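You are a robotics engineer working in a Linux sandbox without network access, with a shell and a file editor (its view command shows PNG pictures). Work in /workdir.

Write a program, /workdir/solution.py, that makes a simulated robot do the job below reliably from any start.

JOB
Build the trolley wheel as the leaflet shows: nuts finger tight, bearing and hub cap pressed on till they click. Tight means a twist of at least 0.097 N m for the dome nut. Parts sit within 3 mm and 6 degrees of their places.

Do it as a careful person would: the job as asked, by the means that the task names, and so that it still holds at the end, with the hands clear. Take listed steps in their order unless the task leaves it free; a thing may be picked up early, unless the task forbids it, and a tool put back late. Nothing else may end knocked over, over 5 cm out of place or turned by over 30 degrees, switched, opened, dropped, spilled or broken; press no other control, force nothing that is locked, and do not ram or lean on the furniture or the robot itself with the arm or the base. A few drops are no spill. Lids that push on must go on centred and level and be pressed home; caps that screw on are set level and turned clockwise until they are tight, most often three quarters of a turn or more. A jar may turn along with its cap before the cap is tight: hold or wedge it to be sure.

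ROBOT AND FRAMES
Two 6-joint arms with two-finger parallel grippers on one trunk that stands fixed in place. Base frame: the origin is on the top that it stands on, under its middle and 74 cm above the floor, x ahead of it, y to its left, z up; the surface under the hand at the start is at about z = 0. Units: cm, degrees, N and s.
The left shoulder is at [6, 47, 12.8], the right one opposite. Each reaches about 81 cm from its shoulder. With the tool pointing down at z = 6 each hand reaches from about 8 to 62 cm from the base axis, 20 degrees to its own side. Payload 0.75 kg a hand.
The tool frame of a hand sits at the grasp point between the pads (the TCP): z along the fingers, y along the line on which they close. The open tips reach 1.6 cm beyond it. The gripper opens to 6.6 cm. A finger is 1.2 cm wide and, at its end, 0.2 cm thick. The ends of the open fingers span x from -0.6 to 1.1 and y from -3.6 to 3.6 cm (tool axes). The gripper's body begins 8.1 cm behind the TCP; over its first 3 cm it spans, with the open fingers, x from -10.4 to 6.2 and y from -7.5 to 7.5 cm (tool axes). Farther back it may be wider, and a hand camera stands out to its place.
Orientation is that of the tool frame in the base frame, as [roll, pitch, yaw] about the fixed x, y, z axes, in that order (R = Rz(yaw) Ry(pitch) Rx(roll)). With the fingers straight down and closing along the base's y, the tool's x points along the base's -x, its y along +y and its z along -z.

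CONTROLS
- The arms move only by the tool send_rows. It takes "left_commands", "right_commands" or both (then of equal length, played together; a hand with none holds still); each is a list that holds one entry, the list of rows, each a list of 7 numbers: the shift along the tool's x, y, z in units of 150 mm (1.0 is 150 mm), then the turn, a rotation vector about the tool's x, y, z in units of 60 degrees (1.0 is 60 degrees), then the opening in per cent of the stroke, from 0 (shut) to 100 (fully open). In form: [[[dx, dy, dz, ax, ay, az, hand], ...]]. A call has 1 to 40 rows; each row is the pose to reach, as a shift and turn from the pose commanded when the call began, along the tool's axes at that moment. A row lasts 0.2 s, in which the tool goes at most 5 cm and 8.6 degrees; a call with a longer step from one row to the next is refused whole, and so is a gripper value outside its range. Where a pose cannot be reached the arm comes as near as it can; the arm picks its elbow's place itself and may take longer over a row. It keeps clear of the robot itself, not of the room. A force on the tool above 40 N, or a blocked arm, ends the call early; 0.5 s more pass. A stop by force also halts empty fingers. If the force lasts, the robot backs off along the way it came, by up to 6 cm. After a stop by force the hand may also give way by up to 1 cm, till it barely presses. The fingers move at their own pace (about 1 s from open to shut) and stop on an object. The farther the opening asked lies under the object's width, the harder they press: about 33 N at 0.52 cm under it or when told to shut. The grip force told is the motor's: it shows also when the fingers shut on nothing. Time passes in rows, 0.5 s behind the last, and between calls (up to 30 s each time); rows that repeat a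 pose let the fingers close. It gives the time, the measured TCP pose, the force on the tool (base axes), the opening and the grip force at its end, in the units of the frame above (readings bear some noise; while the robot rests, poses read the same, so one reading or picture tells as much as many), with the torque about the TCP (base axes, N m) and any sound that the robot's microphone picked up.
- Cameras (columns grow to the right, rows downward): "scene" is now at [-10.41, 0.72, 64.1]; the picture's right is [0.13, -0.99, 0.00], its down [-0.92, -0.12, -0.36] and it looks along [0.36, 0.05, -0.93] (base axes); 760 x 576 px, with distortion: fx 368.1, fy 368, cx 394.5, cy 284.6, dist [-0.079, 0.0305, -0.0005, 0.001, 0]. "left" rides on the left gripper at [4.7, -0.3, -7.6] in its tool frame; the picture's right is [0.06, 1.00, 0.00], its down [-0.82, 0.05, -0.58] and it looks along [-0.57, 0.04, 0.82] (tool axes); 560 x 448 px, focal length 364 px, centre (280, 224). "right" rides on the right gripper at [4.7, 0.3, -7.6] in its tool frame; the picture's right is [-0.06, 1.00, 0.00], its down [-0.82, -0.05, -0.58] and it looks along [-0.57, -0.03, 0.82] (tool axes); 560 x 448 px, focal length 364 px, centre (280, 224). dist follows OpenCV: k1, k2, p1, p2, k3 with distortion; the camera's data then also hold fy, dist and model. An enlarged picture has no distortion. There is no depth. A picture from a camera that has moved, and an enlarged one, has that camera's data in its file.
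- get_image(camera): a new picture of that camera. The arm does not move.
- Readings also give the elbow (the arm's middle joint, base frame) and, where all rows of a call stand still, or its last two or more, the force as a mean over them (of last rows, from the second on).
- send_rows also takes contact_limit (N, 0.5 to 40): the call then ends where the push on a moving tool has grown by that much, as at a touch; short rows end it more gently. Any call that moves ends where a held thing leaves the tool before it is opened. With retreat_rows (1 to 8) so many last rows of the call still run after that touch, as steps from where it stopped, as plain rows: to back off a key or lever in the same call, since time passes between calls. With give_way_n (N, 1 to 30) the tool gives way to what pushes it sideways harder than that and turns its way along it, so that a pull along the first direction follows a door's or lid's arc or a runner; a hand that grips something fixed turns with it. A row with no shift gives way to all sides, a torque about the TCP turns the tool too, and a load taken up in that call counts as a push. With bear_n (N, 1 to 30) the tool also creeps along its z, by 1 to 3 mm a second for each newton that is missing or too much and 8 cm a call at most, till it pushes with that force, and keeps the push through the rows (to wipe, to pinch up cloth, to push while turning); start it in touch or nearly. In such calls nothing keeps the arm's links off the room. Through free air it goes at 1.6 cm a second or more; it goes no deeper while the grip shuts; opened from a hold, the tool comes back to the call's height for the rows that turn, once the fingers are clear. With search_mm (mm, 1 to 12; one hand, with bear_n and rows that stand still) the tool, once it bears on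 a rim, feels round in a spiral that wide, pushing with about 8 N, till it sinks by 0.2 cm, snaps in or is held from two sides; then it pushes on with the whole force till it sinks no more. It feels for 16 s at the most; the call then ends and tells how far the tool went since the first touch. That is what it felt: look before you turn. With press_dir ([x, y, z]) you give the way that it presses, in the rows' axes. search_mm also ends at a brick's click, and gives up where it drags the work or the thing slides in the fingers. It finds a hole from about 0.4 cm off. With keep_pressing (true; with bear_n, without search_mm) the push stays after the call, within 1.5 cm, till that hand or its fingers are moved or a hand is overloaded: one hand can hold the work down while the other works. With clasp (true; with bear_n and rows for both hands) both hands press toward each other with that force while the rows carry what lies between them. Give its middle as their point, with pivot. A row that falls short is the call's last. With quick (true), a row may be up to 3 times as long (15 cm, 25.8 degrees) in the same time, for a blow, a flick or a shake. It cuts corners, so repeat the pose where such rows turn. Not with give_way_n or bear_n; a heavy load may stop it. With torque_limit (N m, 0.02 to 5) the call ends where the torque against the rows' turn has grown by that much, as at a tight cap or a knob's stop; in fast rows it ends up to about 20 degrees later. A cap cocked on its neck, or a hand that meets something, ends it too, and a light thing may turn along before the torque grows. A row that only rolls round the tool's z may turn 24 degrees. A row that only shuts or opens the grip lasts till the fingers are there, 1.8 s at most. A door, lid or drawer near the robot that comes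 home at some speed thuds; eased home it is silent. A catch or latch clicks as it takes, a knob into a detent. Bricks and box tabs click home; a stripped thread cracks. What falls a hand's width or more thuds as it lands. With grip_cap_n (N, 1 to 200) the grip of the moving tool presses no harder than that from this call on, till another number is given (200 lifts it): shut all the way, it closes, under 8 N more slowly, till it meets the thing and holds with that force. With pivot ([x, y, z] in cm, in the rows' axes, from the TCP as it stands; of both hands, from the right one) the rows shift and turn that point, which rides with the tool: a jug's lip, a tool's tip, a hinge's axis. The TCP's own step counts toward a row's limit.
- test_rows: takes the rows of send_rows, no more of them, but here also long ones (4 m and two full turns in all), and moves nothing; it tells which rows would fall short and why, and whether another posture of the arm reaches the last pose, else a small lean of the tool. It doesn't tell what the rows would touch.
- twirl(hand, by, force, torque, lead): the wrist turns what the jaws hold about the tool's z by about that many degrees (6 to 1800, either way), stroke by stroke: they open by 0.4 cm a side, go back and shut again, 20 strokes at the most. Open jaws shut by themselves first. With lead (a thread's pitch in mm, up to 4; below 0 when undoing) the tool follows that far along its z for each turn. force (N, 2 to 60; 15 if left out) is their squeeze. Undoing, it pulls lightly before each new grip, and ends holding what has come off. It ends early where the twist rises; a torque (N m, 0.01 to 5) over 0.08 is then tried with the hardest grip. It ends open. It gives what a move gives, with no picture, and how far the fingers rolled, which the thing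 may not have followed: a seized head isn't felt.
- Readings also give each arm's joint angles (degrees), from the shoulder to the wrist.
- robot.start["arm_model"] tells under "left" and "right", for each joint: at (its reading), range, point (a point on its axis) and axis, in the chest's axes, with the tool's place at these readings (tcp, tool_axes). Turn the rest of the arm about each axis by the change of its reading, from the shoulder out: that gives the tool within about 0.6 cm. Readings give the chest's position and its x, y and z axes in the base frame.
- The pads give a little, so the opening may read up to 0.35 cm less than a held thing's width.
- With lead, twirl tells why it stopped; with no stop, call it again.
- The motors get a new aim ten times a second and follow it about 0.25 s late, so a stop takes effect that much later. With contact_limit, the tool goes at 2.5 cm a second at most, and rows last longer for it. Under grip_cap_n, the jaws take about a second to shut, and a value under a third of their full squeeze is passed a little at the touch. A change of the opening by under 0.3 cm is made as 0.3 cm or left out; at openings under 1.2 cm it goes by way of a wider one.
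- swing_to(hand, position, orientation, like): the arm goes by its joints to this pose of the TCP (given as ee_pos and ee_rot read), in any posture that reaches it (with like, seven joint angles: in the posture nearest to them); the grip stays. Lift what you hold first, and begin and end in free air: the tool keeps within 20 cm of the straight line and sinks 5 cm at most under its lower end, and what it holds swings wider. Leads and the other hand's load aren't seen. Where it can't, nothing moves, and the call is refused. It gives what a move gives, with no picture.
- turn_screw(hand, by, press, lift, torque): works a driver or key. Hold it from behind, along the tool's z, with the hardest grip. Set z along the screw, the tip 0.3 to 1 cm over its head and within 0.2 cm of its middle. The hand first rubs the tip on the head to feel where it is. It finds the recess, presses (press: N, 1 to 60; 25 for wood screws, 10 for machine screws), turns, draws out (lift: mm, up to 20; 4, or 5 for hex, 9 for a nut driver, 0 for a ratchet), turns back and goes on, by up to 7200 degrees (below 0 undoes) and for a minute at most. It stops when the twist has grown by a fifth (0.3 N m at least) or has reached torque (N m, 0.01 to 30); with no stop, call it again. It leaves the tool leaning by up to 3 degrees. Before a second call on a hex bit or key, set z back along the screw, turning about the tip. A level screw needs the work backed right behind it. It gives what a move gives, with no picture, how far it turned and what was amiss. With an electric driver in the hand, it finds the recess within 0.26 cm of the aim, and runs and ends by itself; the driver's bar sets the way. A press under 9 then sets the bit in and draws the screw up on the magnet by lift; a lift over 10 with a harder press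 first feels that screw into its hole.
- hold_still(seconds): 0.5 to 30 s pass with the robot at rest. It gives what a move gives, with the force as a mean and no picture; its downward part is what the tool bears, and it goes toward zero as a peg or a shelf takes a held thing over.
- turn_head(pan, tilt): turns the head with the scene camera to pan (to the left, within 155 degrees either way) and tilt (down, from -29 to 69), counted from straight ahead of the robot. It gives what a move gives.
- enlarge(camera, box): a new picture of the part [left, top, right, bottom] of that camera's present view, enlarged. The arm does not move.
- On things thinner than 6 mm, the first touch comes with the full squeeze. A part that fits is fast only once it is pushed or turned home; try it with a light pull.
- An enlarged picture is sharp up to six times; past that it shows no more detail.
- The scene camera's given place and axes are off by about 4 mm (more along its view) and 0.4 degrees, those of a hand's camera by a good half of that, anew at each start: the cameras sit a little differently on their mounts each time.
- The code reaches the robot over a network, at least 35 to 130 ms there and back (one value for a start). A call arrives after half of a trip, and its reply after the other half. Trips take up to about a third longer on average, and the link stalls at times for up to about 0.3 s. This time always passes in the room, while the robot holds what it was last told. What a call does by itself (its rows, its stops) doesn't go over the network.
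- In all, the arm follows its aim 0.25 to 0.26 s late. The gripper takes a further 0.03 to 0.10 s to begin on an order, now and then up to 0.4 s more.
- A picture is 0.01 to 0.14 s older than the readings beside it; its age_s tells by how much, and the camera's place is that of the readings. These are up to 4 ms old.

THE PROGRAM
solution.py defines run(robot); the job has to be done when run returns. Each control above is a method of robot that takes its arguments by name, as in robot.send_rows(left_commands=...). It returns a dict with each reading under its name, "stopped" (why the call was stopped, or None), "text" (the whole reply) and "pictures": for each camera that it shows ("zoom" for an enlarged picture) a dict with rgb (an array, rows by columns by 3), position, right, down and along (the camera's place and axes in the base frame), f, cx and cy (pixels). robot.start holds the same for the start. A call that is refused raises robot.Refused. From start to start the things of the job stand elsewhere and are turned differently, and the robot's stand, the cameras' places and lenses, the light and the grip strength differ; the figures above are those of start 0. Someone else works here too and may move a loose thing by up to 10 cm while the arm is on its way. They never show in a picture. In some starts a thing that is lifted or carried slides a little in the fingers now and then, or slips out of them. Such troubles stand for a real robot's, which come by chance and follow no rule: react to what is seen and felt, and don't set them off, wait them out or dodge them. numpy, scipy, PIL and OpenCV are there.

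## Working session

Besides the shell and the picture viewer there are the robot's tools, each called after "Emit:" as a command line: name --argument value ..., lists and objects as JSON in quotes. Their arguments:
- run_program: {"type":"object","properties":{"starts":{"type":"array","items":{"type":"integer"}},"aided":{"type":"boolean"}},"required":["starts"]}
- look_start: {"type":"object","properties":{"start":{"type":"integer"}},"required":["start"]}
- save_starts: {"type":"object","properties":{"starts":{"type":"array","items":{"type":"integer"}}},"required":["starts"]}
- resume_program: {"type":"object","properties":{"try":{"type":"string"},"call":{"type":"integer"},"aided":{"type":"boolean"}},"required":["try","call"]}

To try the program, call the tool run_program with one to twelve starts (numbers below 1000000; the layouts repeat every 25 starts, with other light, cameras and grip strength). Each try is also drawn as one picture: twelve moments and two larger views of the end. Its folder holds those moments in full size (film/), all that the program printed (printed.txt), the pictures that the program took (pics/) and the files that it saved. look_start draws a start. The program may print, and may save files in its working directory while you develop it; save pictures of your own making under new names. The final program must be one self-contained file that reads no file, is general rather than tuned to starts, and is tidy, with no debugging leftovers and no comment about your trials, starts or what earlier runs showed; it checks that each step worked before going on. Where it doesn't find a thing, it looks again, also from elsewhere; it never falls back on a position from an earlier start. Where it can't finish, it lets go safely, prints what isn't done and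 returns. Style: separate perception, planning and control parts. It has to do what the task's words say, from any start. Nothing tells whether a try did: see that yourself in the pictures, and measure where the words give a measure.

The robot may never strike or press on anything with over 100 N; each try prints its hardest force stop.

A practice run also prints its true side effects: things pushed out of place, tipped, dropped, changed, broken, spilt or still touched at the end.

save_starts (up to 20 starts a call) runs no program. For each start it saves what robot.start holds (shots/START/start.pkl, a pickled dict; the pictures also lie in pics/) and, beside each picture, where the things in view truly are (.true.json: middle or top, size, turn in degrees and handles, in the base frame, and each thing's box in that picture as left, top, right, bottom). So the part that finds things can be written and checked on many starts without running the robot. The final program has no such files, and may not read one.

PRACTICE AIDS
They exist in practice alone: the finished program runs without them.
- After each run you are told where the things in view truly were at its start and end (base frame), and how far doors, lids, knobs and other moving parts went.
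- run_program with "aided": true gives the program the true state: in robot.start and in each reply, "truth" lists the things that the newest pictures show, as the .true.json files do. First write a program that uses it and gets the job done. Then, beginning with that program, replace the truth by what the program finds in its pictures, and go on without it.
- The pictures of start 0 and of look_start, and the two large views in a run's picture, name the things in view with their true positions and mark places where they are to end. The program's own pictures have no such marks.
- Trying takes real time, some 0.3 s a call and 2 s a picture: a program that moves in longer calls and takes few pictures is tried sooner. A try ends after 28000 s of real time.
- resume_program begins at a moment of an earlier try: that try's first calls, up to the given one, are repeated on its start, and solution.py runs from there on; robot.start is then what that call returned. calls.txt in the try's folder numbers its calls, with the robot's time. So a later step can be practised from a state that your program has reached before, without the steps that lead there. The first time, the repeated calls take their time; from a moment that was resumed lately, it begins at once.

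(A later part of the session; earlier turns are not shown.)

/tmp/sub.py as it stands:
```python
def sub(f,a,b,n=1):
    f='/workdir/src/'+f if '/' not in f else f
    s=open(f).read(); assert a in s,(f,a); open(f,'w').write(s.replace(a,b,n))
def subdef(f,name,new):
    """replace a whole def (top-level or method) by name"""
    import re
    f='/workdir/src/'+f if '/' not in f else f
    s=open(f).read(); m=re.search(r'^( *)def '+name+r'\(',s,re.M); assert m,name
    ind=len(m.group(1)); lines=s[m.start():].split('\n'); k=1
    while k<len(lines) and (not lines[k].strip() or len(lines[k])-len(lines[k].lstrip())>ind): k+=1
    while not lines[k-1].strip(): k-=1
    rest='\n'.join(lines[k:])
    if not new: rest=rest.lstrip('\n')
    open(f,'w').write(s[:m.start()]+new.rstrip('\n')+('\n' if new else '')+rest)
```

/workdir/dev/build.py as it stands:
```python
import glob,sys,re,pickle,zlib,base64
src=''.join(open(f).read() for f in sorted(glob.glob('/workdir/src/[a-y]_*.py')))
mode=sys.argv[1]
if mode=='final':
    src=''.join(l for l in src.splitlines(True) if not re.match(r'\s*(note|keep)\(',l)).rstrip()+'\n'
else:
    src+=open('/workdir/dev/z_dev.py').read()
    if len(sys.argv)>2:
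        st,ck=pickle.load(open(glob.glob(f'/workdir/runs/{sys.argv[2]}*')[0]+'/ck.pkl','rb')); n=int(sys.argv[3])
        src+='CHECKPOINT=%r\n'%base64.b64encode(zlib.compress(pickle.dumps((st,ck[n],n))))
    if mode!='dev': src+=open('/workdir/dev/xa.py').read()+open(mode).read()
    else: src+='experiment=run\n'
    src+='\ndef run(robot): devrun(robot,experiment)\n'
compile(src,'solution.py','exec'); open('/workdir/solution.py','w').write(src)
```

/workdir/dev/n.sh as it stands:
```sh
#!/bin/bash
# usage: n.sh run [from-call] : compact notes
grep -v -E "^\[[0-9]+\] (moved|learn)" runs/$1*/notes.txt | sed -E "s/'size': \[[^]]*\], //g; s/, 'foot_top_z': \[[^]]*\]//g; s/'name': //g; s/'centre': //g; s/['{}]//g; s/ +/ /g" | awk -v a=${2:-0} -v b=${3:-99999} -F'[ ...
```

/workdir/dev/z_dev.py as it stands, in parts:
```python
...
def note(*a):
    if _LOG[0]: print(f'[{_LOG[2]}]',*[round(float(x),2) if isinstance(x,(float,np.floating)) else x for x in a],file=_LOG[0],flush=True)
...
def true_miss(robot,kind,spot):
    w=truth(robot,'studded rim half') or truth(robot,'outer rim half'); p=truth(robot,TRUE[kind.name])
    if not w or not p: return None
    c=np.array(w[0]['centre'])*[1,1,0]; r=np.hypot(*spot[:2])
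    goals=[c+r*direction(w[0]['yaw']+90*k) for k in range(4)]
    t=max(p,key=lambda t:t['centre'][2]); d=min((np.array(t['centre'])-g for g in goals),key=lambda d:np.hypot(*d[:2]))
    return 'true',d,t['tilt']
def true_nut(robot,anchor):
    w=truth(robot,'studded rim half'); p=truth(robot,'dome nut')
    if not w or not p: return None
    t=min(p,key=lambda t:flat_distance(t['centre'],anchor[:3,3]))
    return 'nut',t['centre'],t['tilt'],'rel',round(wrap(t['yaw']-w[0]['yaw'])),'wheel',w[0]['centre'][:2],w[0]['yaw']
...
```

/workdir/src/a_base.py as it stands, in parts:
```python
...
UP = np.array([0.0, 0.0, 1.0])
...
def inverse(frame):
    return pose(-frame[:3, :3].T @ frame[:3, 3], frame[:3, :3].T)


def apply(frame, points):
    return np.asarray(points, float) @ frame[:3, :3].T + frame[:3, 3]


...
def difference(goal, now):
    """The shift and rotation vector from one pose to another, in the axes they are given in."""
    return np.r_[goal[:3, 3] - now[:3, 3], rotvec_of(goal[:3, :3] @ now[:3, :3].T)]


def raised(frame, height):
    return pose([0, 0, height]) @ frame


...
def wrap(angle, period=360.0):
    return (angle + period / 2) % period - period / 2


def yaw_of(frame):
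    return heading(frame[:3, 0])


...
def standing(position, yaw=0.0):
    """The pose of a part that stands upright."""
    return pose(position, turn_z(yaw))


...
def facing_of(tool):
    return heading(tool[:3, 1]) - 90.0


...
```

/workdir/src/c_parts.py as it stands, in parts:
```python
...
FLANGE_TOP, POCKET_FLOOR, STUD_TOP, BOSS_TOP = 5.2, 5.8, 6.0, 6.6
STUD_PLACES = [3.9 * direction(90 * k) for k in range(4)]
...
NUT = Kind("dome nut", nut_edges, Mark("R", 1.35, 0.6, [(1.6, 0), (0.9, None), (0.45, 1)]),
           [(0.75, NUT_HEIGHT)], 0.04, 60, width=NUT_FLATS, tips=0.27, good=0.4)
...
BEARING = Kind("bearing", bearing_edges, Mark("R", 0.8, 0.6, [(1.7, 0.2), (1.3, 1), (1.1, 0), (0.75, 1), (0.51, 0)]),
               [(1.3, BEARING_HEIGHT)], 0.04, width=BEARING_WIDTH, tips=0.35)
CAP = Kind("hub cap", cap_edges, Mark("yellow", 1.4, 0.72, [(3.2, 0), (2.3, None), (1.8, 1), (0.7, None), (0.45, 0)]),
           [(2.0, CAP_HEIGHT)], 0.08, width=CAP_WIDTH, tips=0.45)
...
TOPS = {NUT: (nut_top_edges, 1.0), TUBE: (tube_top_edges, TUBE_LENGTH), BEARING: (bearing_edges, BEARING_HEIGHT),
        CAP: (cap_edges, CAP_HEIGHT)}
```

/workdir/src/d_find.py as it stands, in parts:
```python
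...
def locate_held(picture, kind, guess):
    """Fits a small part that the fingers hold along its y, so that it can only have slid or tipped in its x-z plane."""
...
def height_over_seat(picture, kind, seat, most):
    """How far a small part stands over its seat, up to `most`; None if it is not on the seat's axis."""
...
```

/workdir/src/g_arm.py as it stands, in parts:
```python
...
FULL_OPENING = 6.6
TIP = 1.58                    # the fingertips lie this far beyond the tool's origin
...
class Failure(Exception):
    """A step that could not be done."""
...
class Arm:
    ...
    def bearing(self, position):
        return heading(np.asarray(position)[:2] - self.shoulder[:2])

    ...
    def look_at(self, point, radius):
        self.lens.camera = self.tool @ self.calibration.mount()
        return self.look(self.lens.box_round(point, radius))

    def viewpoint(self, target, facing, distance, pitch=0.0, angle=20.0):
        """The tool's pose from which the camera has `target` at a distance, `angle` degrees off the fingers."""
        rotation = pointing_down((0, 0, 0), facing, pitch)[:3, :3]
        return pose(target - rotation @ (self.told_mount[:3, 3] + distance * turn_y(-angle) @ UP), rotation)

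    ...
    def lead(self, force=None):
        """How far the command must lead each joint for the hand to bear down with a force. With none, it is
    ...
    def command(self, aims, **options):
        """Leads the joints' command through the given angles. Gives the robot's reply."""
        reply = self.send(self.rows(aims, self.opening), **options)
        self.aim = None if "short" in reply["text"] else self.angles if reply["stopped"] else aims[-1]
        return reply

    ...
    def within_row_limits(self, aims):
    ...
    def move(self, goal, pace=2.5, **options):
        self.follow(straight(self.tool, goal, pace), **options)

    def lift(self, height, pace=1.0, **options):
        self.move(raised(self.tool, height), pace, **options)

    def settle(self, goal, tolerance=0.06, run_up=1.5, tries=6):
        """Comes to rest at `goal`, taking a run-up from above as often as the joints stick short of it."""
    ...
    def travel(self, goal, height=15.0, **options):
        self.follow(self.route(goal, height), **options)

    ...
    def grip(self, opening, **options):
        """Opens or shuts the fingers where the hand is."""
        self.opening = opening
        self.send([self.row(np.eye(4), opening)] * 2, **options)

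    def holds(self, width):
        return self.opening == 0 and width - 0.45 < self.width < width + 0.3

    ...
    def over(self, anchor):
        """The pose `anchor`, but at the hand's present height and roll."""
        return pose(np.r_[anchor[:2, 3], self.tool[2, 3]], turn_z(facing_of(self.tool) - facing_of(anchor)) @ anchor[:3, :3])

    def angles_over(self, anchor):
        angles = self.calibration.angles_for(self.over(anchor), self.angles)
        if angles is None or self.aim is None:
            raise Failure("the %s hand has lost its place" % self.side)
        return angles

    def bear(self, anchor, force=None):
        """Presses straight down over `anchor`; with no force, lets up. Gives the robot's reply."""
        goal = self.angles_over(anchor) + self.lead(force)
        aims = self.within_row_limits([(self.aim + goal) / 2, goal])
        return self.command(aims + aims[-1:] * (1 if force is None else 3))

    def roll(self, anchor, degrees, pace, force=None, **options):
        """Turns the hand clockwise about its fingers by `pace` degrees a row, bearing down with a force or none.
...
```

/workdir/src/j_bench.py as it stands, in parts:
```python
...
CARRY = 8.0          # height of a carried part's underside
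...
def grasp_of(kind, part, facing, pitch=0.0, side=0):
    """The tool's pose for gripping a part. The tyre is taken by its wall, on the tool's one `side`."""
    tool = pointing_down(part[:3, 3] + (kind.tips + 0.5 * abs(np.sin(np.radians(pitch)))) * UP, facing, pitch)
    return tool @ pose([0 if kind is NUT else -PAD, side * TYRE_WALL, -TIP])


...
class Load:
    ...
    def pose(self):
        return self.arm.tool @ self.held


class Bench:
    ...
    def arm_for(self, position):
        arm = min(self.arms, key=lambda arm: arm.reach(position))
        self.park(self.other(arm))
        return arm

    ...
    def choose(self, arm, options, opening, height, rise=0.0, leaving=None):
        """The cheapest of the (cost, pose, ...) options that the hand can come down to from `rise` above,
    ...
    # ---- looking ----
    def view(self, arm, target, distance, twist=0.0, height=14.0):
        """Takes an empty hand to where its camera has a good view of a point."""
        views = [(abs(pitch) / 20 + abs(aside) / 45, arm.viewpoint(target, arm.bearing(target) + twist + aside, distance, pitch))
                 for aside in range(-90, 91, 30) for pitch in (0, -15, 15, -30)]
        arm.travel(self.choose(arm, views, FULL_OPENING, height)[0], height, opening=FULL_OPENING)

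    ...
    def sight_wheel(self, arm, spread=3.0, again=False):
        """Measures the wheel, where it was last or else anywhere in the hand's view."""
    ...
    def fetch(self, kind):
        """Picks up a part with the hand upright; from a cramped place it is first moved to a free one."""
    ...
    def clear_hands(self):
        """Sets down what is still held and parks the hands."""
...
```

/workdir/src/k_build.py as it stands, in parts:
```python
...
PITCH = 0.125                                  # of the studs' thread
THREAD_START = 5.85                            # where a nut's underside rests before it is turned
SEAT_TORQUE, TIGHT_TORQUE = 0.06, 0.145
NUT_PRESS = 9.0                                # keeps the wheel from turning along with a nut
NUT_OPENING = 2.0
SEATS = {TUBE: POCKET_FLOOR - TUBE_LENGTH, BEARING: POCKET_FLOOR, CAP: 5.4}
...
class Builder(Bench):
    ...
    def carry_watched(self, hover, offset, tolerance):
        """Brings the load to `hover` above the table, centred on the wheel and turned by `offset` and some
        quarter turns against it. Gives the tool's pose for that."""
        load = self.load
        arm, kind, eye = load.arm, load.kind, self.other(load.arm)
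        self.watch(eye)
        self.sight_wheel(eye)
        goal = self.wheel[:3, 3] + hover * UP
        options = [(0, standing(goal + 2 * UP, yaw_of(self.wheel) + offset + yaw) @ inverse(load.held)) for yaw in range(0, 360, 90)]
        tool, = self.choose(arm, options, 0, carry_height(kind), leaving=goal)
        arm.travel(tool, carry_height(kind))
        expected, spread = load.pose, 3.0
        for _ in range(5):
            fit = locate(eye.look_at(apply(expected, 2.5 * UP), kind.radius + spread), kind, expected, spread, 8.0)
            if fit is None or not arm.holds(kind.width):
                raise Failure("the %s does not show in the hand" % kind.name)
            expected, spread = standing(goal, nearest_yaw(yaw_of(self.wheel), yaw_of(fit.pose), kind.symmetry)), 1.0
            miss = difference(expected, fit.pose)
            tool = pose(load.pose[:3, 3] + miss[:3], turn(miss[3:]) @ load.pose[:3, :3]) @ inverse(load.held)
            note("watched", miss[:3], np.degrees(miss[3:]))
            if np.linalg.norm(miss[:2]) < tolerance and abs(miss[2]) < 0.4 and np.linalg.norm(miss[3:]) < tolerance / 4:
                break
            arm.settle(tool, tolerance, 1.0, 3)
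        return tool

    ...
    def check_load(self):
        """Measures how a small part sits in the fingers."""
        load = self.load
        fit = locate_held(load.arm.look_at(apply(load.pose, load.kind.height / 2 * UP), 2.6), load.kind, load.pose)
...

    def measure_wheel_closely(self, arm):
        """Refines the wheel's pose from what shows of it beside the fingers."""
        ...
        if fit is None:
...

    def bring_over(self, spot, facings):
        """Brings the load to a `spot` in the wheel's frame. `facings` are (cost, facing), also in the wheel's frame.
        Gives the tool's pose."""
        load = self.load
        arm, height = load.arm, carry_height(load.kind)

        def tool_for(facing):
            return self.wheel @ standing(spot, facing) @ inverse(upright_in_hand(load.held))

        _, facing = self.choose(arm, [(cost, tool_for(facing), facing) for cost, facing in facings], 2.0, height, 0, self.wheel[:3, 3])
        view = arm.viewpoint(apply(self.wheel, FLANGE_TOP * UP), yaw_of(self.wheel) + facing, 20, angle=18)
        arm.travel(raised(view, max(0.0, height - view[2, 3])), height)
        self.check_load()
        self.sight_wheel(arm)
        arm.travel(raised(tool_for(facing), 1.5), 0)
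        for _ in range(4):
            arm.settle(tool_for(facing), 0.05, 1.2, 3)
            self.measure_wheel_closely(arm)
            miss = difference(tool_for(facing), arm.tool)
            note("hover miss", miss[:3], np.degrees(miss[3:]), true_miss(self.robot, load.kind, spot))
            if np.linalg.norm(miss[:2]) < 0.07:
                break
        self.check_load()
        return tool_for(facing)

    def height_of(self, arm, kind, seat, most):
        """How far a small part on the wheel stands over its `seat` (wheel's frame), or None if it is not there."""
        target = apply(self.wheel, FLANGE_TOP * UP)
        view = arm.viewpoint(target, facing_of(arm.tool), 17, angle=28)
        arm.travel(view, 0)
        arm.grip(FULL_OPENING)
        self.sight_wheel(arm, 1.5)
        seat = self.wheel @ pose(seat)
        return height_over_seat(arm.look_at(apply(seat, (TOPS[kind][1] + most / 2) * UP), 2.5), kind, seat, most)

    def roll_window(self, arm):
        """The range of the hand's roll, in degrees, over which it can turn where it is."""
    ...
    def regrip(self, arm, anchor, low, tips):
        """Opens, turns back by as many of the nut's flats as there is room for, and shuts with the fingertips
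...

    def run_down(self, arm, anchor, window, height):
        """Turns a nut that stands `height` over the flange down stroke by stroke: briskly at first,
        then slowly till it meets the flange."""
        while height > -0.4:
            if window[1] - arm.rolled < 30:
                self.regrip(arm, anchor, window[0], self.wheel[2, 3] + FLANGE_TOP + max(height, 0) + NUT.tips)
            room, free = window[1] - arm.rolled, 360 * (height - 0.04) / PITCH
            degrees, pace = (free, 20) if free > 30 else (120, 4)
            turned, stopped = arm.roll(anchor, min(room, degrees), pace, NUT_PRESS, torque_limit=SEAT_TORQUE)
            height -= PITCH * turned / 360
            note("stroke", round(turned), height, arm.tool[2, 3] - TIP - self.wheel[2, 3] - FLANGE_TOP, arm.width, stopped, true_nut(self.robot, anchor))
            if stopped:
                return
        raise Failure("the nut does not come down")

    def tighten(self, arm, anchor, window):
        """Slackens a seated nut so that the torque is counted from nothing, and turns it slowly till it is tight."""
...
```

View /tmp/m.png

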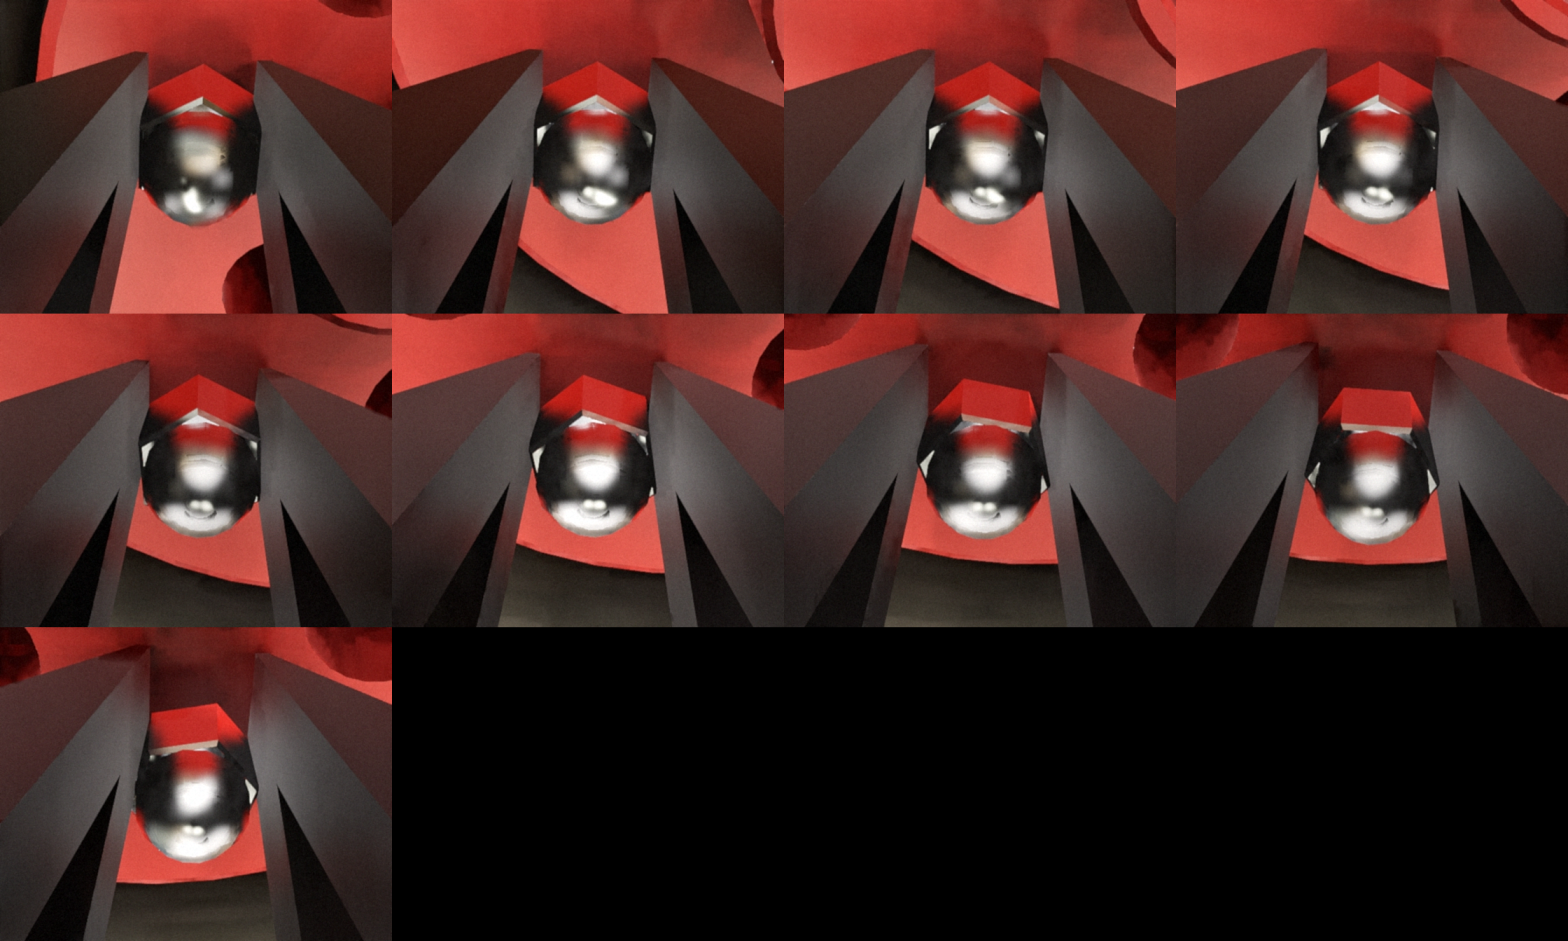

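```bash
cd /workdir
python3 - <<'E'
import sys; sys.path.insert(0,'/tmp')
from sub import *
subdef('g_arm.py','roll','''    def roll(self, anchor, degrees, pace, force=None):
        """Turns the hand clockwise about its fingers by `pace` degrees a row, bearing down with a force or none.
        Gives how many degrees the wrist then lags behind its command."""
        start = self.angles_over(anchor) + self.lead(force)
        start[5] = self.aim[5]
        count, stroke = int(np.ceil(abs(degrees) / pace)), np.eye(6)[5] * np.radians(degrees) * self.clockwise
        aims = self.within_row_limits([start]) + [start + stroke * k / count for k in range(1, count + 1)]
        reply = self.command(aims + aims[-1:])
        if self.aim is None or reply["stopped"]:
            raise Failure("the %s hand could not turn: %s" % (self.side, reply["stopped"] or "it fell short"))
        return abs(np.degrees(self.aim[5] - self.angles[5]))
''')
sub('k_build.py','''SEAT_TORQUE, TIGHT_TORQUE = 0.06, 0.145
NUT_PRESS = 9.0                                # keeps the wheel from turning along with a nut
''','''RUN_PRESS, TIGHT_PRESS = 6.0, 12.0             # keep the hand on the nut, and the wheel from turning along
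TIGHT_STEP = 12.0
TIGHT_LAG = 0.75                               # degrees that the wrist gives under 0.15 N m
''')
sub('k_build.py','THREAD_START = 5.85 ','THREAD_START = 5.87 ')
subdef('k_build.py','regrip','''    def regrip(self, arm, anchor, low, height):
        """Opens, turns back by as many flats as there is room for, and shuts on a nut that stands `height` over
        the flange. Gives the wrist's lag when it turns freely."""
        arm.bear(anchor)
        arm.grip(NUT_OPENING)
        lag = arm.roll(anchor, -60 * ((arm.rolled - low + 2) // 60), 20)
        for _ in range(3):
            miss = arm.tool[2, 3] - TIP - (self.wheel[2, 3] + FLANGE_TOP + height + 0.35)
            note("regrip", miss, difference(arm.tool, anchor)[:2], lag)
            if abs(miss) < 0.17:
                break
            arm.settle(raised(arm.over(anchor), -miss), 0.06, 0.8, 2)
        arm.grip(0)
        if not arm.holds(NUT.width):
            raise Failure("the nut is not between the fingers")
        return lag
''')
subdef('k_build.py','run_down','''    def run_down(self, arm, anchor, window, height):
        """Turns a nut down by `height`, stroke by stroke."""
        while height > 0.005:
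            if window[1] - arm.rolled < 30:
                self.regrip(arm, anchor, window[0], height)
            stroke = min(window[1] - arm.rolled, 360 * height / PITCH)
            arm.roll(anchor, stroke, 20, RUN_PRESS)
            height -= PITCH * stroke / 360
            note("stroke", round(stroke), height, arm.tool[2, 3] - TIP - self.wheel[2, 3] - FLANGE_TOP, arm.width, true_nut(self.robot, anchor))
''')
subdef('k_build.py','tighten','''    def tighten(self, arm, anchor, window, most):
        """Turns a nut on in short steps, by `most` degrees at most, till it resists: till its corners start to
        prise the fingers apart, which takes about 0.2 N m, or the wrist keeps lagging."""
        for step in range(int(most / TIGHT_STEP)):
            tips = arm.tool[2, 3] - TIP - self.wheel[2, 3] - FLANGE_TOP
            if step == 0 or window[1] - arm.rolled < TIGHT_STEP or tips < 0.1:
                free_lag = max(0.35, self.regrip(arm, anchor, window[0], 0.0))
                narrowest, strained = arm.width, 0
            lag = arm.roll(anchor, TIGHT_STEP, 6, TIGHT_PRESS)
            narrowest, strained = min(narrowest, arm.width), strained + 1 if lag > free_lag + TIGHT_LAG else 0
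            note("step", lag, tips, arm.width, arm.reply[arm.side + "_grip_force"], true_nut(self.robot, anchor))
            if arm.width > narrowest + 0.015 or strained == 3:
                return
        raise Failure("the nut does not get tight")
''')
subdef('k_build.py','fit_nut','''    def start_nut(self, stud, facings):
        """Sets a nut on a stud. Gives the arm, the tool's pose and how far the nut can be turned down freely."""
        arm = self.fetch(NUT).arm
        tool = raised(self.bring_over(STUD_PLACES[stud] + (THREAD_START + 0.45) * UP, facings), -0.55)
        arm.move(tool, 0.15, free=False)
        note("nut down", difference(arm.tool, tool), arm.rolled, true_nut(self.robot, tool))
        self.load, self.nuts[stud] = None, False
        self.loose[NUT] -= 1
        return arm, tool, THREAD_START - FLANGE_TOP

    def resume_nut(self, stud, facings):
        """Takes hold of a nut that is on a stud already. Gives the same as start_nut."""
        arm, seat = self.arm_for(apply(self.wheel, STUD_PLACES[stud])), STUD_PLACES[stud] + FLANGE_TOP * UP
        height = self.height_of(arm, NUT, seat, 0.8)
        if height is None:
            del self.nuts[stud]
            self.loose[NUT] += 1
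            raise Failure("the nut has come off its stud")
        held = inverse(grasp_of(NUT, np.eye(4), 0))
        tool = raised(self.hover(arm, held, seat + (max(height, 0) + 1.8) * UP, facings, NUT_OPENING), -1.75)
        arm.move(tool, 0.3, free=False)
        arm.grip(0)
        if not arm.holds(NUT.width):
            raise Failure("the nut is not between the fingers")
        return arm, tool, height - 0.15

    def fit_nut(self, stud):
        facings = [(abs(aside) / 90, 90 * stud + aside) for aside in range(-180, 180, 15)]
        resumed = stud in self.nuts
        arm, tool, height = (self.resume_nut if resumed else self.start_nut)(stud, facings)
        window = self.roll_window(arm)
        self.run_down(arm, tool, window, height)
        self.tighten(arm, tool, window, 900 if resumed else 300)
        arm.bear(tool)
        arm.grip(NUT_OPENING)
        arm.lift(3.0, free=False)
        height = self.height_of(arm, NUT, STUD_PLACES[stud] + FLANGE_TOP * UP, 0.8)
        note(true_nut(self.robot, tool))
        if height is None or height > 0.25:
            raise Failure("the nut is not down on the flange")
        self.nuts[stud] = True
''')
subdef('k_build.py','bring_over','''    def hover(self, arm, held, spot, facings, opening):
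        """Brings the pose `held`, in the tool's frame, to a `spot` in the wheel's frame. `facings` are
        (cost, facing), also in the wheel's frame. Gives the tool's pose."""
        height = CARRY + held[2, 3]

        def tool_for(facing):
            return self.wheel @ standing(spot, facing) @ inverse(pose(held[:3, 3], np.diag([-1.0, 1.0, -1.0])))

        options = [(cost, tool_for(facing), facing) for cost, facing in facings]
        _, facing = self.choose(arm, options, max(opening, 2.0), height, 0, self.wheel[:3, 3])
        view = arm.viewpoint(apply(self.wheel, FLANGE_TOP * UP), yaw_of(self.wheel) + facing, 20, angle=18)
        arm.travel(raised(view, max(0.0, height - view[2, 3])), height, opening=opening)
        self.check_load()
        self.sight_wheel(arm)
        arm.travel(raised(tool_for(facing), 1.5), 0)
        for _ in range(5):
            arm.settle(tool_for(facing), 0.05, 1.2, 3)
            self.measure_wheel_closely(arm)
            miss = difference(tool_for(facing), arm.tool)
            note("hover miss", miss[:3], np.degrees(miss[3:]), self.load and true_miss(self.robot, self.load.kind, spot))
            if np.linalg.norm(miss[:2]) < 0.07:
                break
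        self.check_load()
        return tool_for(facing)

    def bring_over(self, spot, facings):
        return self.hover(self.load.arm, self.load.held, spot, facings, 0)
''')
subdef('k_build.py','upright_in_hand','')
sub('k_build.py','''        load = self.load
        fit = locate_held(''','''        load = self.load
        if load is None:
            return
        fit = locate_held(''')
subdef('k_build.py','height_of','''    def height_of(self, arm, kind, seat, most):
        """How far a small part on the wheel stands over its `seat` (wheel's frame), or None if it is not there."""
        self.view(arm, apply(self.wheel, FLANGE_TOP * UP), 20, wrap(facing_of(arm.tool) - arm.bearing(arm.tool[:3, 3])), 11)
        self.sight_wheel(arm)
        seat = self.wheel @ pose(seat)
        middle = apply(seat, (TOPS[kind][1] + most / 2) * UP)
        views = [(abs(aside) / 45, arm.viewpoint(middle, facing_of(arm.tool) + aside, 16, angle=35)) for aside in range(-90, 91, 30)]
        arm.travel(self.choose(arm, views, FULL_OPENING, 0, 0, self.wheel[:3, 3])[0], 0)
        return height_over_seat(arm.look_at(middle, 2.5), kind, seat, most)
''')
E
cat > dev/x7.py <<'E'
def experiment(robot):
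    b=resumed(robot); b.clear_hands()
    for step in [(b.fit_nut,0),(b.fit_tube,),(b.fit_pressed,BEARING,1.8),(b.fit_pressed,CAP,2.2)]:
        note('=====',step[0].__name__); step[0](*step[1:])
    b.clear_hands()
E
python3 dev/build.py dev/x7.py 025_start4 302
```

```text
(no output)
```

```bash
cd /workdir; python3 - <<'E'
import sys; sys.path.insert(0,'/tmp')
from sub import *
subdef('k_build.py','height_of','''    def height_of(self, arm, kind, seat, most):
        """How far a small part on the wheel stands over its `seat` (wheel's frame), or None if it is not there."""
        middle = seat + (TOPS[kind][1] + most / 2) * UP
        self.view(arm, apply(self.wheel, middle), 17, height=12, angle=30)
        self.sight_wheel(arm)
        return height_over_seat(arm.look_at(apply(self.wheel, middle), 2.5), kind, self.wheel @ pose(seat), most)
''')
sub('j_bench.py','twist=0.0, height=14.0):','twist=0.0, height=14.0, angle=20.0):')
sub('j_bench.py','''        views = [(abs(pitch) / 20 + abs(aside) / 45, arm.viewpoint(target, arm.bearing(target) + twist + aside, distance, pitch))
                 for aside in range(-90, 91, 30) for pitch in (0, -15, 15, -30)]''','''        facing = arm.bearing(target) + twist
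        views = [(abs(pitch) / 20 + abs(aside) / 45, arm.viewpoint(target, facing + aside, distance, pitch, angle))
                 for aside in range(-90, 91, 30) for pitch in (0, -15, 15, -30)]''')
E
python3 dev/build.py dev/x7.py 025_start4 302
```

```text
(no output)
```

Emit:
resume_program --try "025_start4" --call 302 --aided true

```text
start 4: the program ran to its end; ended at 773 s after 283 calls; force stops 2, the hardest at 40 N; side effects: none; picture: runs/027_start4/film.png
truly, at the start (base frame, cm): studded rim half middle [18.1, 5.9, 3.0], turned 162.0 degrees; trolley tyre middle [21.6, -22.6, 2.5], turned 126.0 degrees; outer rim half middle [7.2, 25.2, 2.0], turned 169.0 degrees; spacer tube middle [19.7, 42.3, 3.4], turned 109.0 degrees; dome nut middle [34.2, 18.9, 0.9], turned 113.0 degrees; dome nut middle [28.6, 30.8, 0.9], turned 91.0 degrees; dome nut middle [30.2, 19.1, 0.9], turned 103.0 degrees; dome nut middle [34.7, 25.4, 0.9], turned 109.0 degrees; wheel bearing middle [17.5, 27.1, 0.4], turned 81.0 degrees; hub cap middle [29.3, 36.5, 0.7], turned 95.0 degrees; peg block middle [19.7, 42.3, 1.2], turned 109.0 degrees
truly, at the end (base frame, cm): studded rim half middle [17.9, 6.3, 3.0], turned 163.0 degrees; trolley tyre middle [17.9, 6.2, 2.6], turned 112.0 degrees; outer rim half middle [17.9, 6.3, 4.6], turned 163.0 degrees; spacer tube middle [17.9, 6.2, 3.3], turned 67.0 degrees; dome nut middle [34.2, 18.9, 0.9], turned 113.0 degrees; dome nut middle [28.6, 30.8, 0.9], turned 91.0 degrees; dome nut middle [30.2, 19.1, 0.9], turned 103.0 degrees; dome nut middle [21.7, 5.1, 6.1], turned -105.0 degrees; wheel bearing middle [17.9, 6.3, 6.2], turned 80.0 degrees; hub cap middle [17.9, 6.3, 6.2], turned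 -2.0 degrees; peg block middle [19.7, 42.3, 1.2], turned 109.0 degrees
```

```bash
cd /workdir; W=200 dev/n.sh 027_start4 | grep -v "chose" | head -150
```

```text
[312] ===== fit_nut
[316] locate wheel 0.95 214 [17.93 5.92 0.04] -17.4 0.41
[317] height dome nut 0.6 30 0.1 0.01
[320] locate wheel 0.93 216 [17.89 5.87 0.01] -17.39 0.38
[328] refine 0.93 125 [ 0.08 -0.01 -0.05 0.02 -0. 0.06]
[328] hover miss [ 0.18 -0.06 -0.14] [ 0.33 -0.11 0.06] None
[335] refine 0.91 120 [-0. -0.01 0.04 0.07 -0.01 -0.03]
[335] hover miss [ 0.03 -0.06 -0.06] [-0.05 0.04 -0.02] None
[342] regrip 0.08 [-0.04 -0.15] 0.54
[344] step 0.43 0.4 1.22 32.8 (nut, [21.8, 5.0, 6.2], 0, rel, 65, wheel, [18.1, 6.1], 163.0)
[345] step 0.41 0.25 1.22 33.1 (nut, [21.8, 5.0, 6.2], 0, rel, 53, wheel, [18.1, 6.1], 163.0)
[346] step 0.15 0.21 1.22 32.9 (nut, [21.8, 5.0, 6.1], 0, rel, 40, wheel, [18.1, 6.1], 163.0)
[347] step 0.5 0.15 1.22 32.9 (nut, [21.8, 5.0, 6.1], 0, rel, 29, wheel, [18.1, 6.1], 163.0)
[348] step 0.4 0.14 1.22 33.5 (nut, [21.8, 5.0, 6.1], 0, rel, 17, wheel, [18.1, 6.1], 163.0)
[349] step 0.42 0.14 1.22 32.3 (nut, [21.8, 5.0, 6.1], 0, rel, 5, wheel, [18.1, 6.1], 163.0)
[350] step 0.37 0.1 1.22 33.1 (nut, [21.8, 5.0, 6.1], 0, rel, -7, wheel, [18.1, 6.1], 163.0)
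[351] step 0.3 0.1 1.22 32.9 (nut, [21.8, 5.0, 6.1], 0, rel, -19, wheel, [18.1, 6.1], 163.0)
[354] regrip -0.29 [-0. -0.05] 0.25
[358] regrip -0.1 [ 0.03 -0.14] 0.25
[360] step 0.46 0.07 1.22 33.4 (nut, [21.8, 5.0, 6.1], 0, rel, -31, wheel, [18.1, 6.1], 163.0)
[361] step 0.39 0.1 1.22 33.2 (nut, [21.8, 5.0, 6.1], 0, rel, -43, wheel, [18.1, 6.1], 163.0)
[364] regrip -0.32 [-0.11 0.03] 0.0
[368] regrip -0.01 [-0.15 0.24] 0.0
[370] step 0.35 0.05 1.22 32.5 (nut, [21.6, 5.2, 6.1], 0, rel, -57, wheel, [17.9, 6.3], 164.0)
[371] step 0.23 0.31 1.22 32.9 (nut, [21.6, 5.2, 6.1], 0, rel, -69, wheel, [17.9, 6.3], 164.0)
[372] step 0.4 0.3 1.22 33.3 (nut, [21.6, 5.2, 6.1], 0, rel, -81, wheel, [17.9, 6.3], 164.0)
[373] step 0.65 0.3 1.22 33.0 (nut, [21.6, 5.2, 6.1], 0, rel, -92, wheel, [17.9, 6.3], 164.0)
[374] step 0.53 0.29 1.22 32.6 (nut, [21.6, 5.2, 6.1], 0, rel, -104, wheel, [17.9, 6.3], 164.0)
[375] step 0.36 0.3 1.22 33.4 (nut, [21.6, 5.2, 6.1], 0, rel, -117, wheel, [17.8, 6.3], 164.0)
[376] step 0.39 0.29 1.22 33.0 (nut, [21.6, 5.2, 6.1], 0, rel, -128, wheel, [17.8, 6.3], 164.0)
[377] step 0.48 0.29 1.22 32.9 (nut, [21.6, 5.2, 6.1], 0, rel, -141, wheel, [17.8, 6.3], 164.0)
[378] step 0.26 0.27 1.22 33.1 (nut, [21.6, 5.2, 6.1], 0, rel, -153, wheel, [17.8, 6.3], 164.0)
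[379] step 0.22 0.26 1.22 33.1 (nut, [21.6, 5.3, 6.1], 0, rel, -165, wheel, [17.8, 6.3], 164.0)
[380] step 0.52 0.26 1.22 33.6 (nut, [21.6, 5.3, 6.1], 0, rel, -176, wheel, [17.8, 6.4], 164.0)
[381] step 0.33 0.27 1.22 33.2 (nut, [21.6, 5.3, 6.1], 0, rel, 171, wheel, [17.8, 6.4], 164.0)
[382] step 0.66 0.27 1.22 32.9 (nut, [21.6, 5.3, 6.1], 0, rel, 159, wheel, [17.8, 6.4], 164.0)
[383] step 0.64 0.26 1.22 33.0 (nut, [21.6, 5.3, 6.1], 0, rel, 147, wheel, [17.8, 6.4], 164.0)
[384] step 0.51 0.23 1.22 33.1 (nut, [21.6, 5.3, 6.1], 0, rel, 135, wheel, [17.8, 6.4], 164.0)
[385] step 0.22 0.22 1.22 32.4 (nut, [21.6, 5.3, 6.1], 0, rel, 123, wheel, [17.8, 6.4], 164.0)
[386] step 0.37 0.22 1.22 32.4 (nut, [21.6, 5.3, 6.0], 0, rel, 111, wheel, [17.9, 6.4], 164.0)
[387] step 0.76 0.21 1.22 32.5 (nut, [21.6, 5.3, 6.0], 0, rel, 101, wheel, [17.9, 6.4], 164.0)
[388] step 1.26 0.19 1.25 32.4 (nut, [21.6, 5.3, 6.0], 0, rel, 92, wheel, [17.9, 6.4], 164.0)
[394] locate wheel 0.93 207 [17.8 5.95 0.02] -17.19 0.26
[395] height dome nut 0.6 30 -0.04 0.03
[395] (nut, [21.6, 5.2, 6.1], 0, rel, 92, wheel, [17.9, 6.3], 163.0)
[395] ===== fit_tube
[399] locate spacer tube 0.63 70 [20.14 41.69 0.77] 0.0 0.04
[402] locate spacer tube 0.85 94 [20.15 41.72 0.83] 0.0 0.14
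[406] grabbed spacer tube [0.24 0. 5.1 ] 1.29
[411] locate held spacer tube 0.59 42 [ 0.02 -0.01 0.05 0.13 0.3 -0. ]
[412] locate wheel 0.95 166 [17.74 5.97 0.02] -17.17 0.43
[420] refine 0.87 139 [ 0.05 0.02 -0.05 0.02 0.02 0.08]
[420] hover miss [-0.01 -0.01 0.08] [-0.18 0.07 0.15] (true, array([0. , 0. , 8.7]), 1)
[421] locate held spacer tube 0.76 54 [ 0.02 -0. 0.05 0.11 0.35 -0. ]
[422] tube down [-0.04 -0.06 -0.05 -0. -0. -0. ] (true, array([-0.1, 0. , 7.7]), 1)
[423] tube down [ 0.05 0. 0.02 -0. -0. 0. ] (true, array([0. , 0. , 5.9]), 1)
[429] locate wheel 0.86 231 [17.86 5.86 0.01] -17.13 0.09
[430] height spacer tube 0.45 29 -0.14 0.04
[430] (true, array([0. , 0. , 3.3]), 0)
[430] ===== fit_pressed
[433] locate bearing 0.83 113 [17.64 26.64 -0.06] -0.0 0.01
[436] locate bearing 0.88 119 [17.64 26.65 -0.02] 0.0 0.0
[448] grabbed bearing [0.27 0. 1.95] 2.47
[452] locate held bearing 0.68 81 [-0.01 -0.01 -0.01 0.01 -0.19 0. ]
[453] locate wheel 0.93 158 [17.78 5.87 0. ] -17.1 0.38
[457] refine 0.94 132 [ 0.06 0.05 -0.06 -0.05 -0.02 0.08]
[457] hover miss [ 0.06 0.08 -0.08] [-0.05 -0.06 0.19] (true, array([-0.1, -0.1, 7.4]), 0)
[464] refine 0.94 133 [-0. -0.01 0.01 -0.06 -0.03 -0. ]
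[464] hover miss [0. 0.06 0.02] [-0.23 -0.07 -0.13] (true, array([0. , 0. , 7.3]), 0)
[465] locate held bearing 0.67 80 [-0.01 -0.02 -0. -0.01 -0.03 -0. ]
[466] set on [-0.05 -0.07 -0.46 -0. 0. -0. ] (true, array([-0.1, -0.1, 6.9]), 0)
[467] started [ 0.02 -0.01 -0.71 0. -0. -0. ] (true, array([0. , 0. , 6.7]), 0)
[468] started [ 0.03 -0.01 -0.71 0. 0. -0. ] (true, array([0. , 0. , 6.7]), 0)
[481] press 5 6.87 [0.2, -2.8, 5.4] (true, array([0. , 0. , 6.3]), 0)
[482] press 5 6.66 [1.4, -6.0, 13.8] (true, array([0. , 0. , 6.3]), 0)
[483] press 10 6.64 [0.1, 1.0, 16.6] (true, array([0. , 0. , 6.3]), 1)
[484] press 10 6.64 [1.5, -3.7, 19.7] (true, array([ 0. , -0.1, 6.3]), 1)
[485] TEXT send_rows [heard: snap]
[485] press 15 6.59 [0.5, -4.1, 22.5] (true, array([0. , 0. , 6.2]), 0)
[486] press 20 6.58 [1.9, -6.0, 28.1] (true, array([0. , 0. , 6.2]), 0)
[487] TEXT send_rows [stopped in row 4 (left hand): the force on the tool passed its limit at 40 N (the readings are from after the stop); the commanded pose is now the measured one]
[487] press 25 6.57 [0.8, -0.4, 4.5] (true, array([0. , 0. , 6.2]), 0)
[492] locate wheel 0.88 239 [17.89 5.76 0.01] 72.94 0.11
[493] height bearing 0.85 115 0.0 0.0
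[493] (true, array([0. , 0. , 6.2]), 0)
[493] ===== fit_pressed
[496] locate hub cap 0.88 84 [29.76 35.73 0.04] 0.0 0.04
[500] locate hub cap 0.9 86 [29.75 35.74 0.01] -0.0 0.03
[508] grabbed hub cap [0.29 0. 2.02] 3.91
[513] locate held hub cap 0.86 69 [ 0.07 -0.01 0.03 -0.01 -0.23 -0. ]
[514] locate wheel 0.93 111 [17.75 5.81 0.01] -17.09 0.77
[522] refine 0.91 104 [ 0.06 0.05 -0.04 -0.19 -0.12 0.09]
[522] hover miss [-0.3 0.09 0.05] [-0.29 0.4 0.49] (true, array([ 0.3, -0.2, 7.7]), 0)
[529] refine 0.88 106 [ 0.04 -0.02 -0.02 -0.2 -0.13 0. ]
[529] hover miss [0.07 0.13 0.04] [-0.02 -0.12 -0.02] (true, array([ 0. , -0.2, 7.7]), 1)
[536] refine 0.92 107 [-0.03 -0.02 0.02 -0.14 -0.11 -0. ]
[536] hover miss [-0.28 0.01 -0.02] [-0.17 0.48 0.26] (true, array([ 0.3, -0.1, 7.8]), 0)
[543] refine 0.89 105 [ 0.02 -0. -0.01 -0.17 -0.1 -0.03]
[543] hover miss [ 0.09 -0.08 0.02] [-0.06 0.01 -0.31] (true, array([-0.1, 0. , 7.7]), 1)
[550] refine 0.93 107 [ 0.03 -0.04 0.02 -0.19 -0.09 -0.01]
[550] hover miss [-0.11 -0.07 -0.04] [-0.09 0.72 0.2 ] (true, array([0.2, 0. , 7.8]), 0)
[551] locate held hub cap 0.9 72 [ 0.06 -0.02 0.05 -0.05 -0.05 -0. ]
[552] set on [-0.09 0.04 -0.58 0. 0. -0. ] (true, array([-0.1, 0. , 7.2]), 1)
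[553] started [ 0. 0.11 -1.02 0.01 -0. -0.01] (true, array([0. , 0. , 6.7]), 1)
[554] started [ 0.01 0.12 -1.42 0.01 -0. -0.01] (true, array([0. , 0. , 6.3]), 1)
[567] press 5 7.22 [0.1, -2.0, 5.6] (true, array([0. , 0. , 6.3]), 0)
[568] press 5 6.98 [-0.5, -1.8, 8.3] (true, array([0. , 0. , 6.3]), 0)
[569] TEXT send_rows [heard: snap]
[569] press 10 6.87 [-0.1, -2.4, 21.8] (true, array([0. , 0. , 6.2]), 0)
[570] press 10 6.87 [1.5, -5.6, 22.6] (true, array([0. , 0. , 6.2]), 0)
[571] press 15 6.87 [0.4, -2.2, 25.0] (true, array([0. , 0. , 6.2]), 0)
[572] press 20 6.87 [-0.6, -0.6, 25.2] (true, array([0. , 0. , 6.2]), 0)
[573] press 25 6.87 [2.9, -4.5, 34.5] (true, array([0. , 0. , 6.2]), 0)
[574] TEXT send_rows [stopped in row 2 (left hand): the force on the tool passed its limit at 40 N (the readings are from after the stop); the commanded pose is now the measured one]
[574] press 28 6.85 [-0.5, -0.1, 4.2] (true, array([0. , 0. , 6.2]), 0)
[579] locate wheel 0.76 205 [17.95 5.65 0.01] -16.97 0.34
[580] height hub cap 0.9 86 0.1 0.0
[580] (true, array([0. , 0. , 6.2]), 0)
[585] real 471.42 cpu 10.45
```

View /workdir/runs/027_start4/film.png

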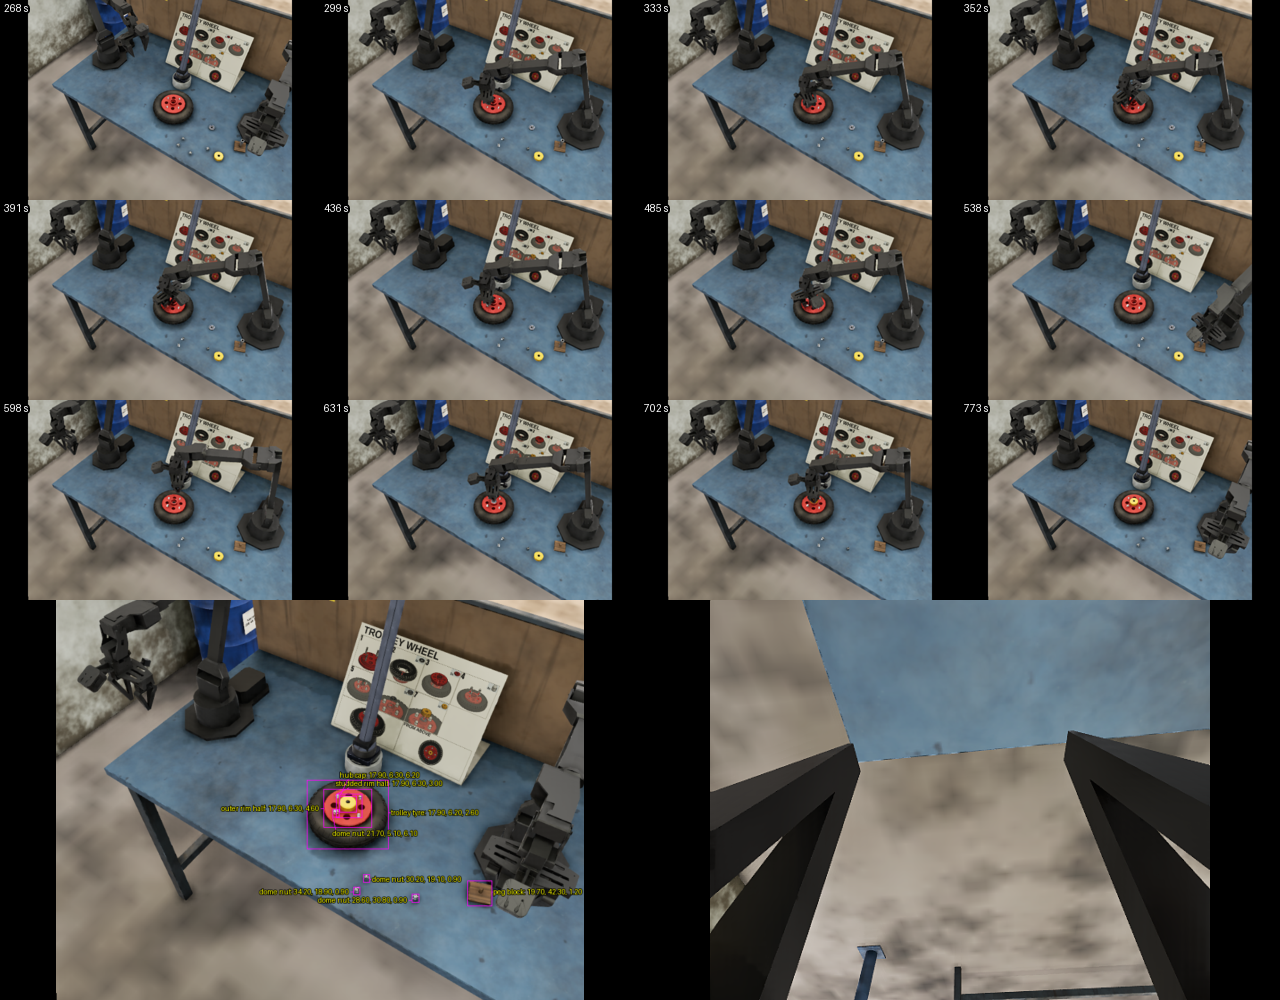

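```bash
cd /workdir
for r in 022_start0 022_start3 022_start4; do W=210 dev/n.sh $r | sed -n '/===== fit_tyre/,/===== fit_nut/p' | grep "watched\|down\|searched\|locate tyre\|locate wheel" | tail -12; done
```

```text
[87] watched [ 1.16 -1.59 -1.15] [-2.08 -0. -0.01]
[90] locate tyre 0.57 141 [14.89 -4.87 5.67] 23.16 0.66
[90] watched [-0.1 -0.11 0.31] [-0.62 -0.21 -0. ]
[91] tyre down [-0.06 0.14 -0.07 0.01 0. 0. ]
[96] locate tyre 0.58 143 [14.72 -5. -0.04] 20.47 0.28
[112] locate wheel 0.85 203 [15.69 -5.97 -0.13] 15.75 0.77
[115] watched [-0.93 0.8 -1.96] [0.25 0.37 3.72]
[122] watched [-0.03 -0.04 0.1 ] [0.13 0.18 0.02]
[123] outer down 2.6 [ 0.01 0.04 0.02 0. -0. 0. ] [-0.4, 1.4, 3.4]
[124] outer down 1.0 [-0.01 0.05 0.34 0. -0. -0. ] [-1.4, -0.1, 7.3]
[125] searched [-0. 0.07 0. 0.01 0.01 0. ]
[131] locate wheel 0.95 213 [15.87 -5.91 0.06] 16.48 0.3
[85] locate tyre 0.52 119 [21.54 -2.25 5.78] -57.59 0.24
[85] watched [0.03 0.02 0.21] [-0.24 -0.02 0. ]
[86] tyre down [ 0.19 -0.05 0.76 -0.01 -0.01 -0.01]
[91] locate tyre 0.65 157 [21.58 -1.76 -0.21] -26.08 0.39
[107] locate wheel 0.82 204 [22.59 -1.93 0.04] -27.38 0.32
[110] watched [-1.07 -0.08 -2.03] [0.11 0.12 0.12]
[115] watched [ 0.06 -0.03 0.02] [ 0.1 -0.14 -0.2 ]
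[118] watched [-0.02 0.03 -0.01] [ 0.25 -0.02 -0.2 ]
[119] outer down 2.6 [-0.03 -0.05 -0. 0. 0. 0. ] [0.2, 2.0, 2.7]
[120] outer down 1.0 [-0.04 0.07 0.34 0.01 -0.01 0. ] [-0.2, -0.9, 6.2]
[121] searched [-0.02 0.69 0.11 0.01 -0. -0. ]
[127] locate wheel 0.93 208 [22.6 -1.21 0.1 ] -27.07 0.17
[182] locate tyre 0.59 145 [17.89 5.33 5.81] -15.16 0.57
[182] watched [ 0.08 -0.06 0.13] [ 0.48 -0.29 -0. ]
[183] tyre down [ 0.15 0.09 0.86 0.01 -0.01 0.01]
[188] locate tyre 0.62 155 [18.08 5.36 -0.09] -18.15 0.39
[204] locate wheel 0.8 190 [16.78 6.96 -0.21] -14.21 0.55
[207] watched [ 1.07 -1.27 -2. ] [ 0.05 0.45 -2.68]
[214] watched [-0.03 -0.07 -0.18] [-0.19 -0.03 -0.07]
[219] watched [-0.05 -0.03 0.05] [-0. -0.06 0.02]
[220] outer down 2.6 [-0.07 -0.05 0.04 0. 0. 0. ] [1.9, -3.4, 2.5]
[221] outer down 1.0 [ 0. -0.14 -0.01 0. -0. -0. ] [1.1, -2.9, 3.4]
[222] outer down 0.0 [ 0.05 -0.14 0.1 -0. -0. -0. ] [-0.8, -5.0, 10.5]
[228] locate wheel 0.93 209 [17.04 6.94 0.12] -15.08 0.25
```

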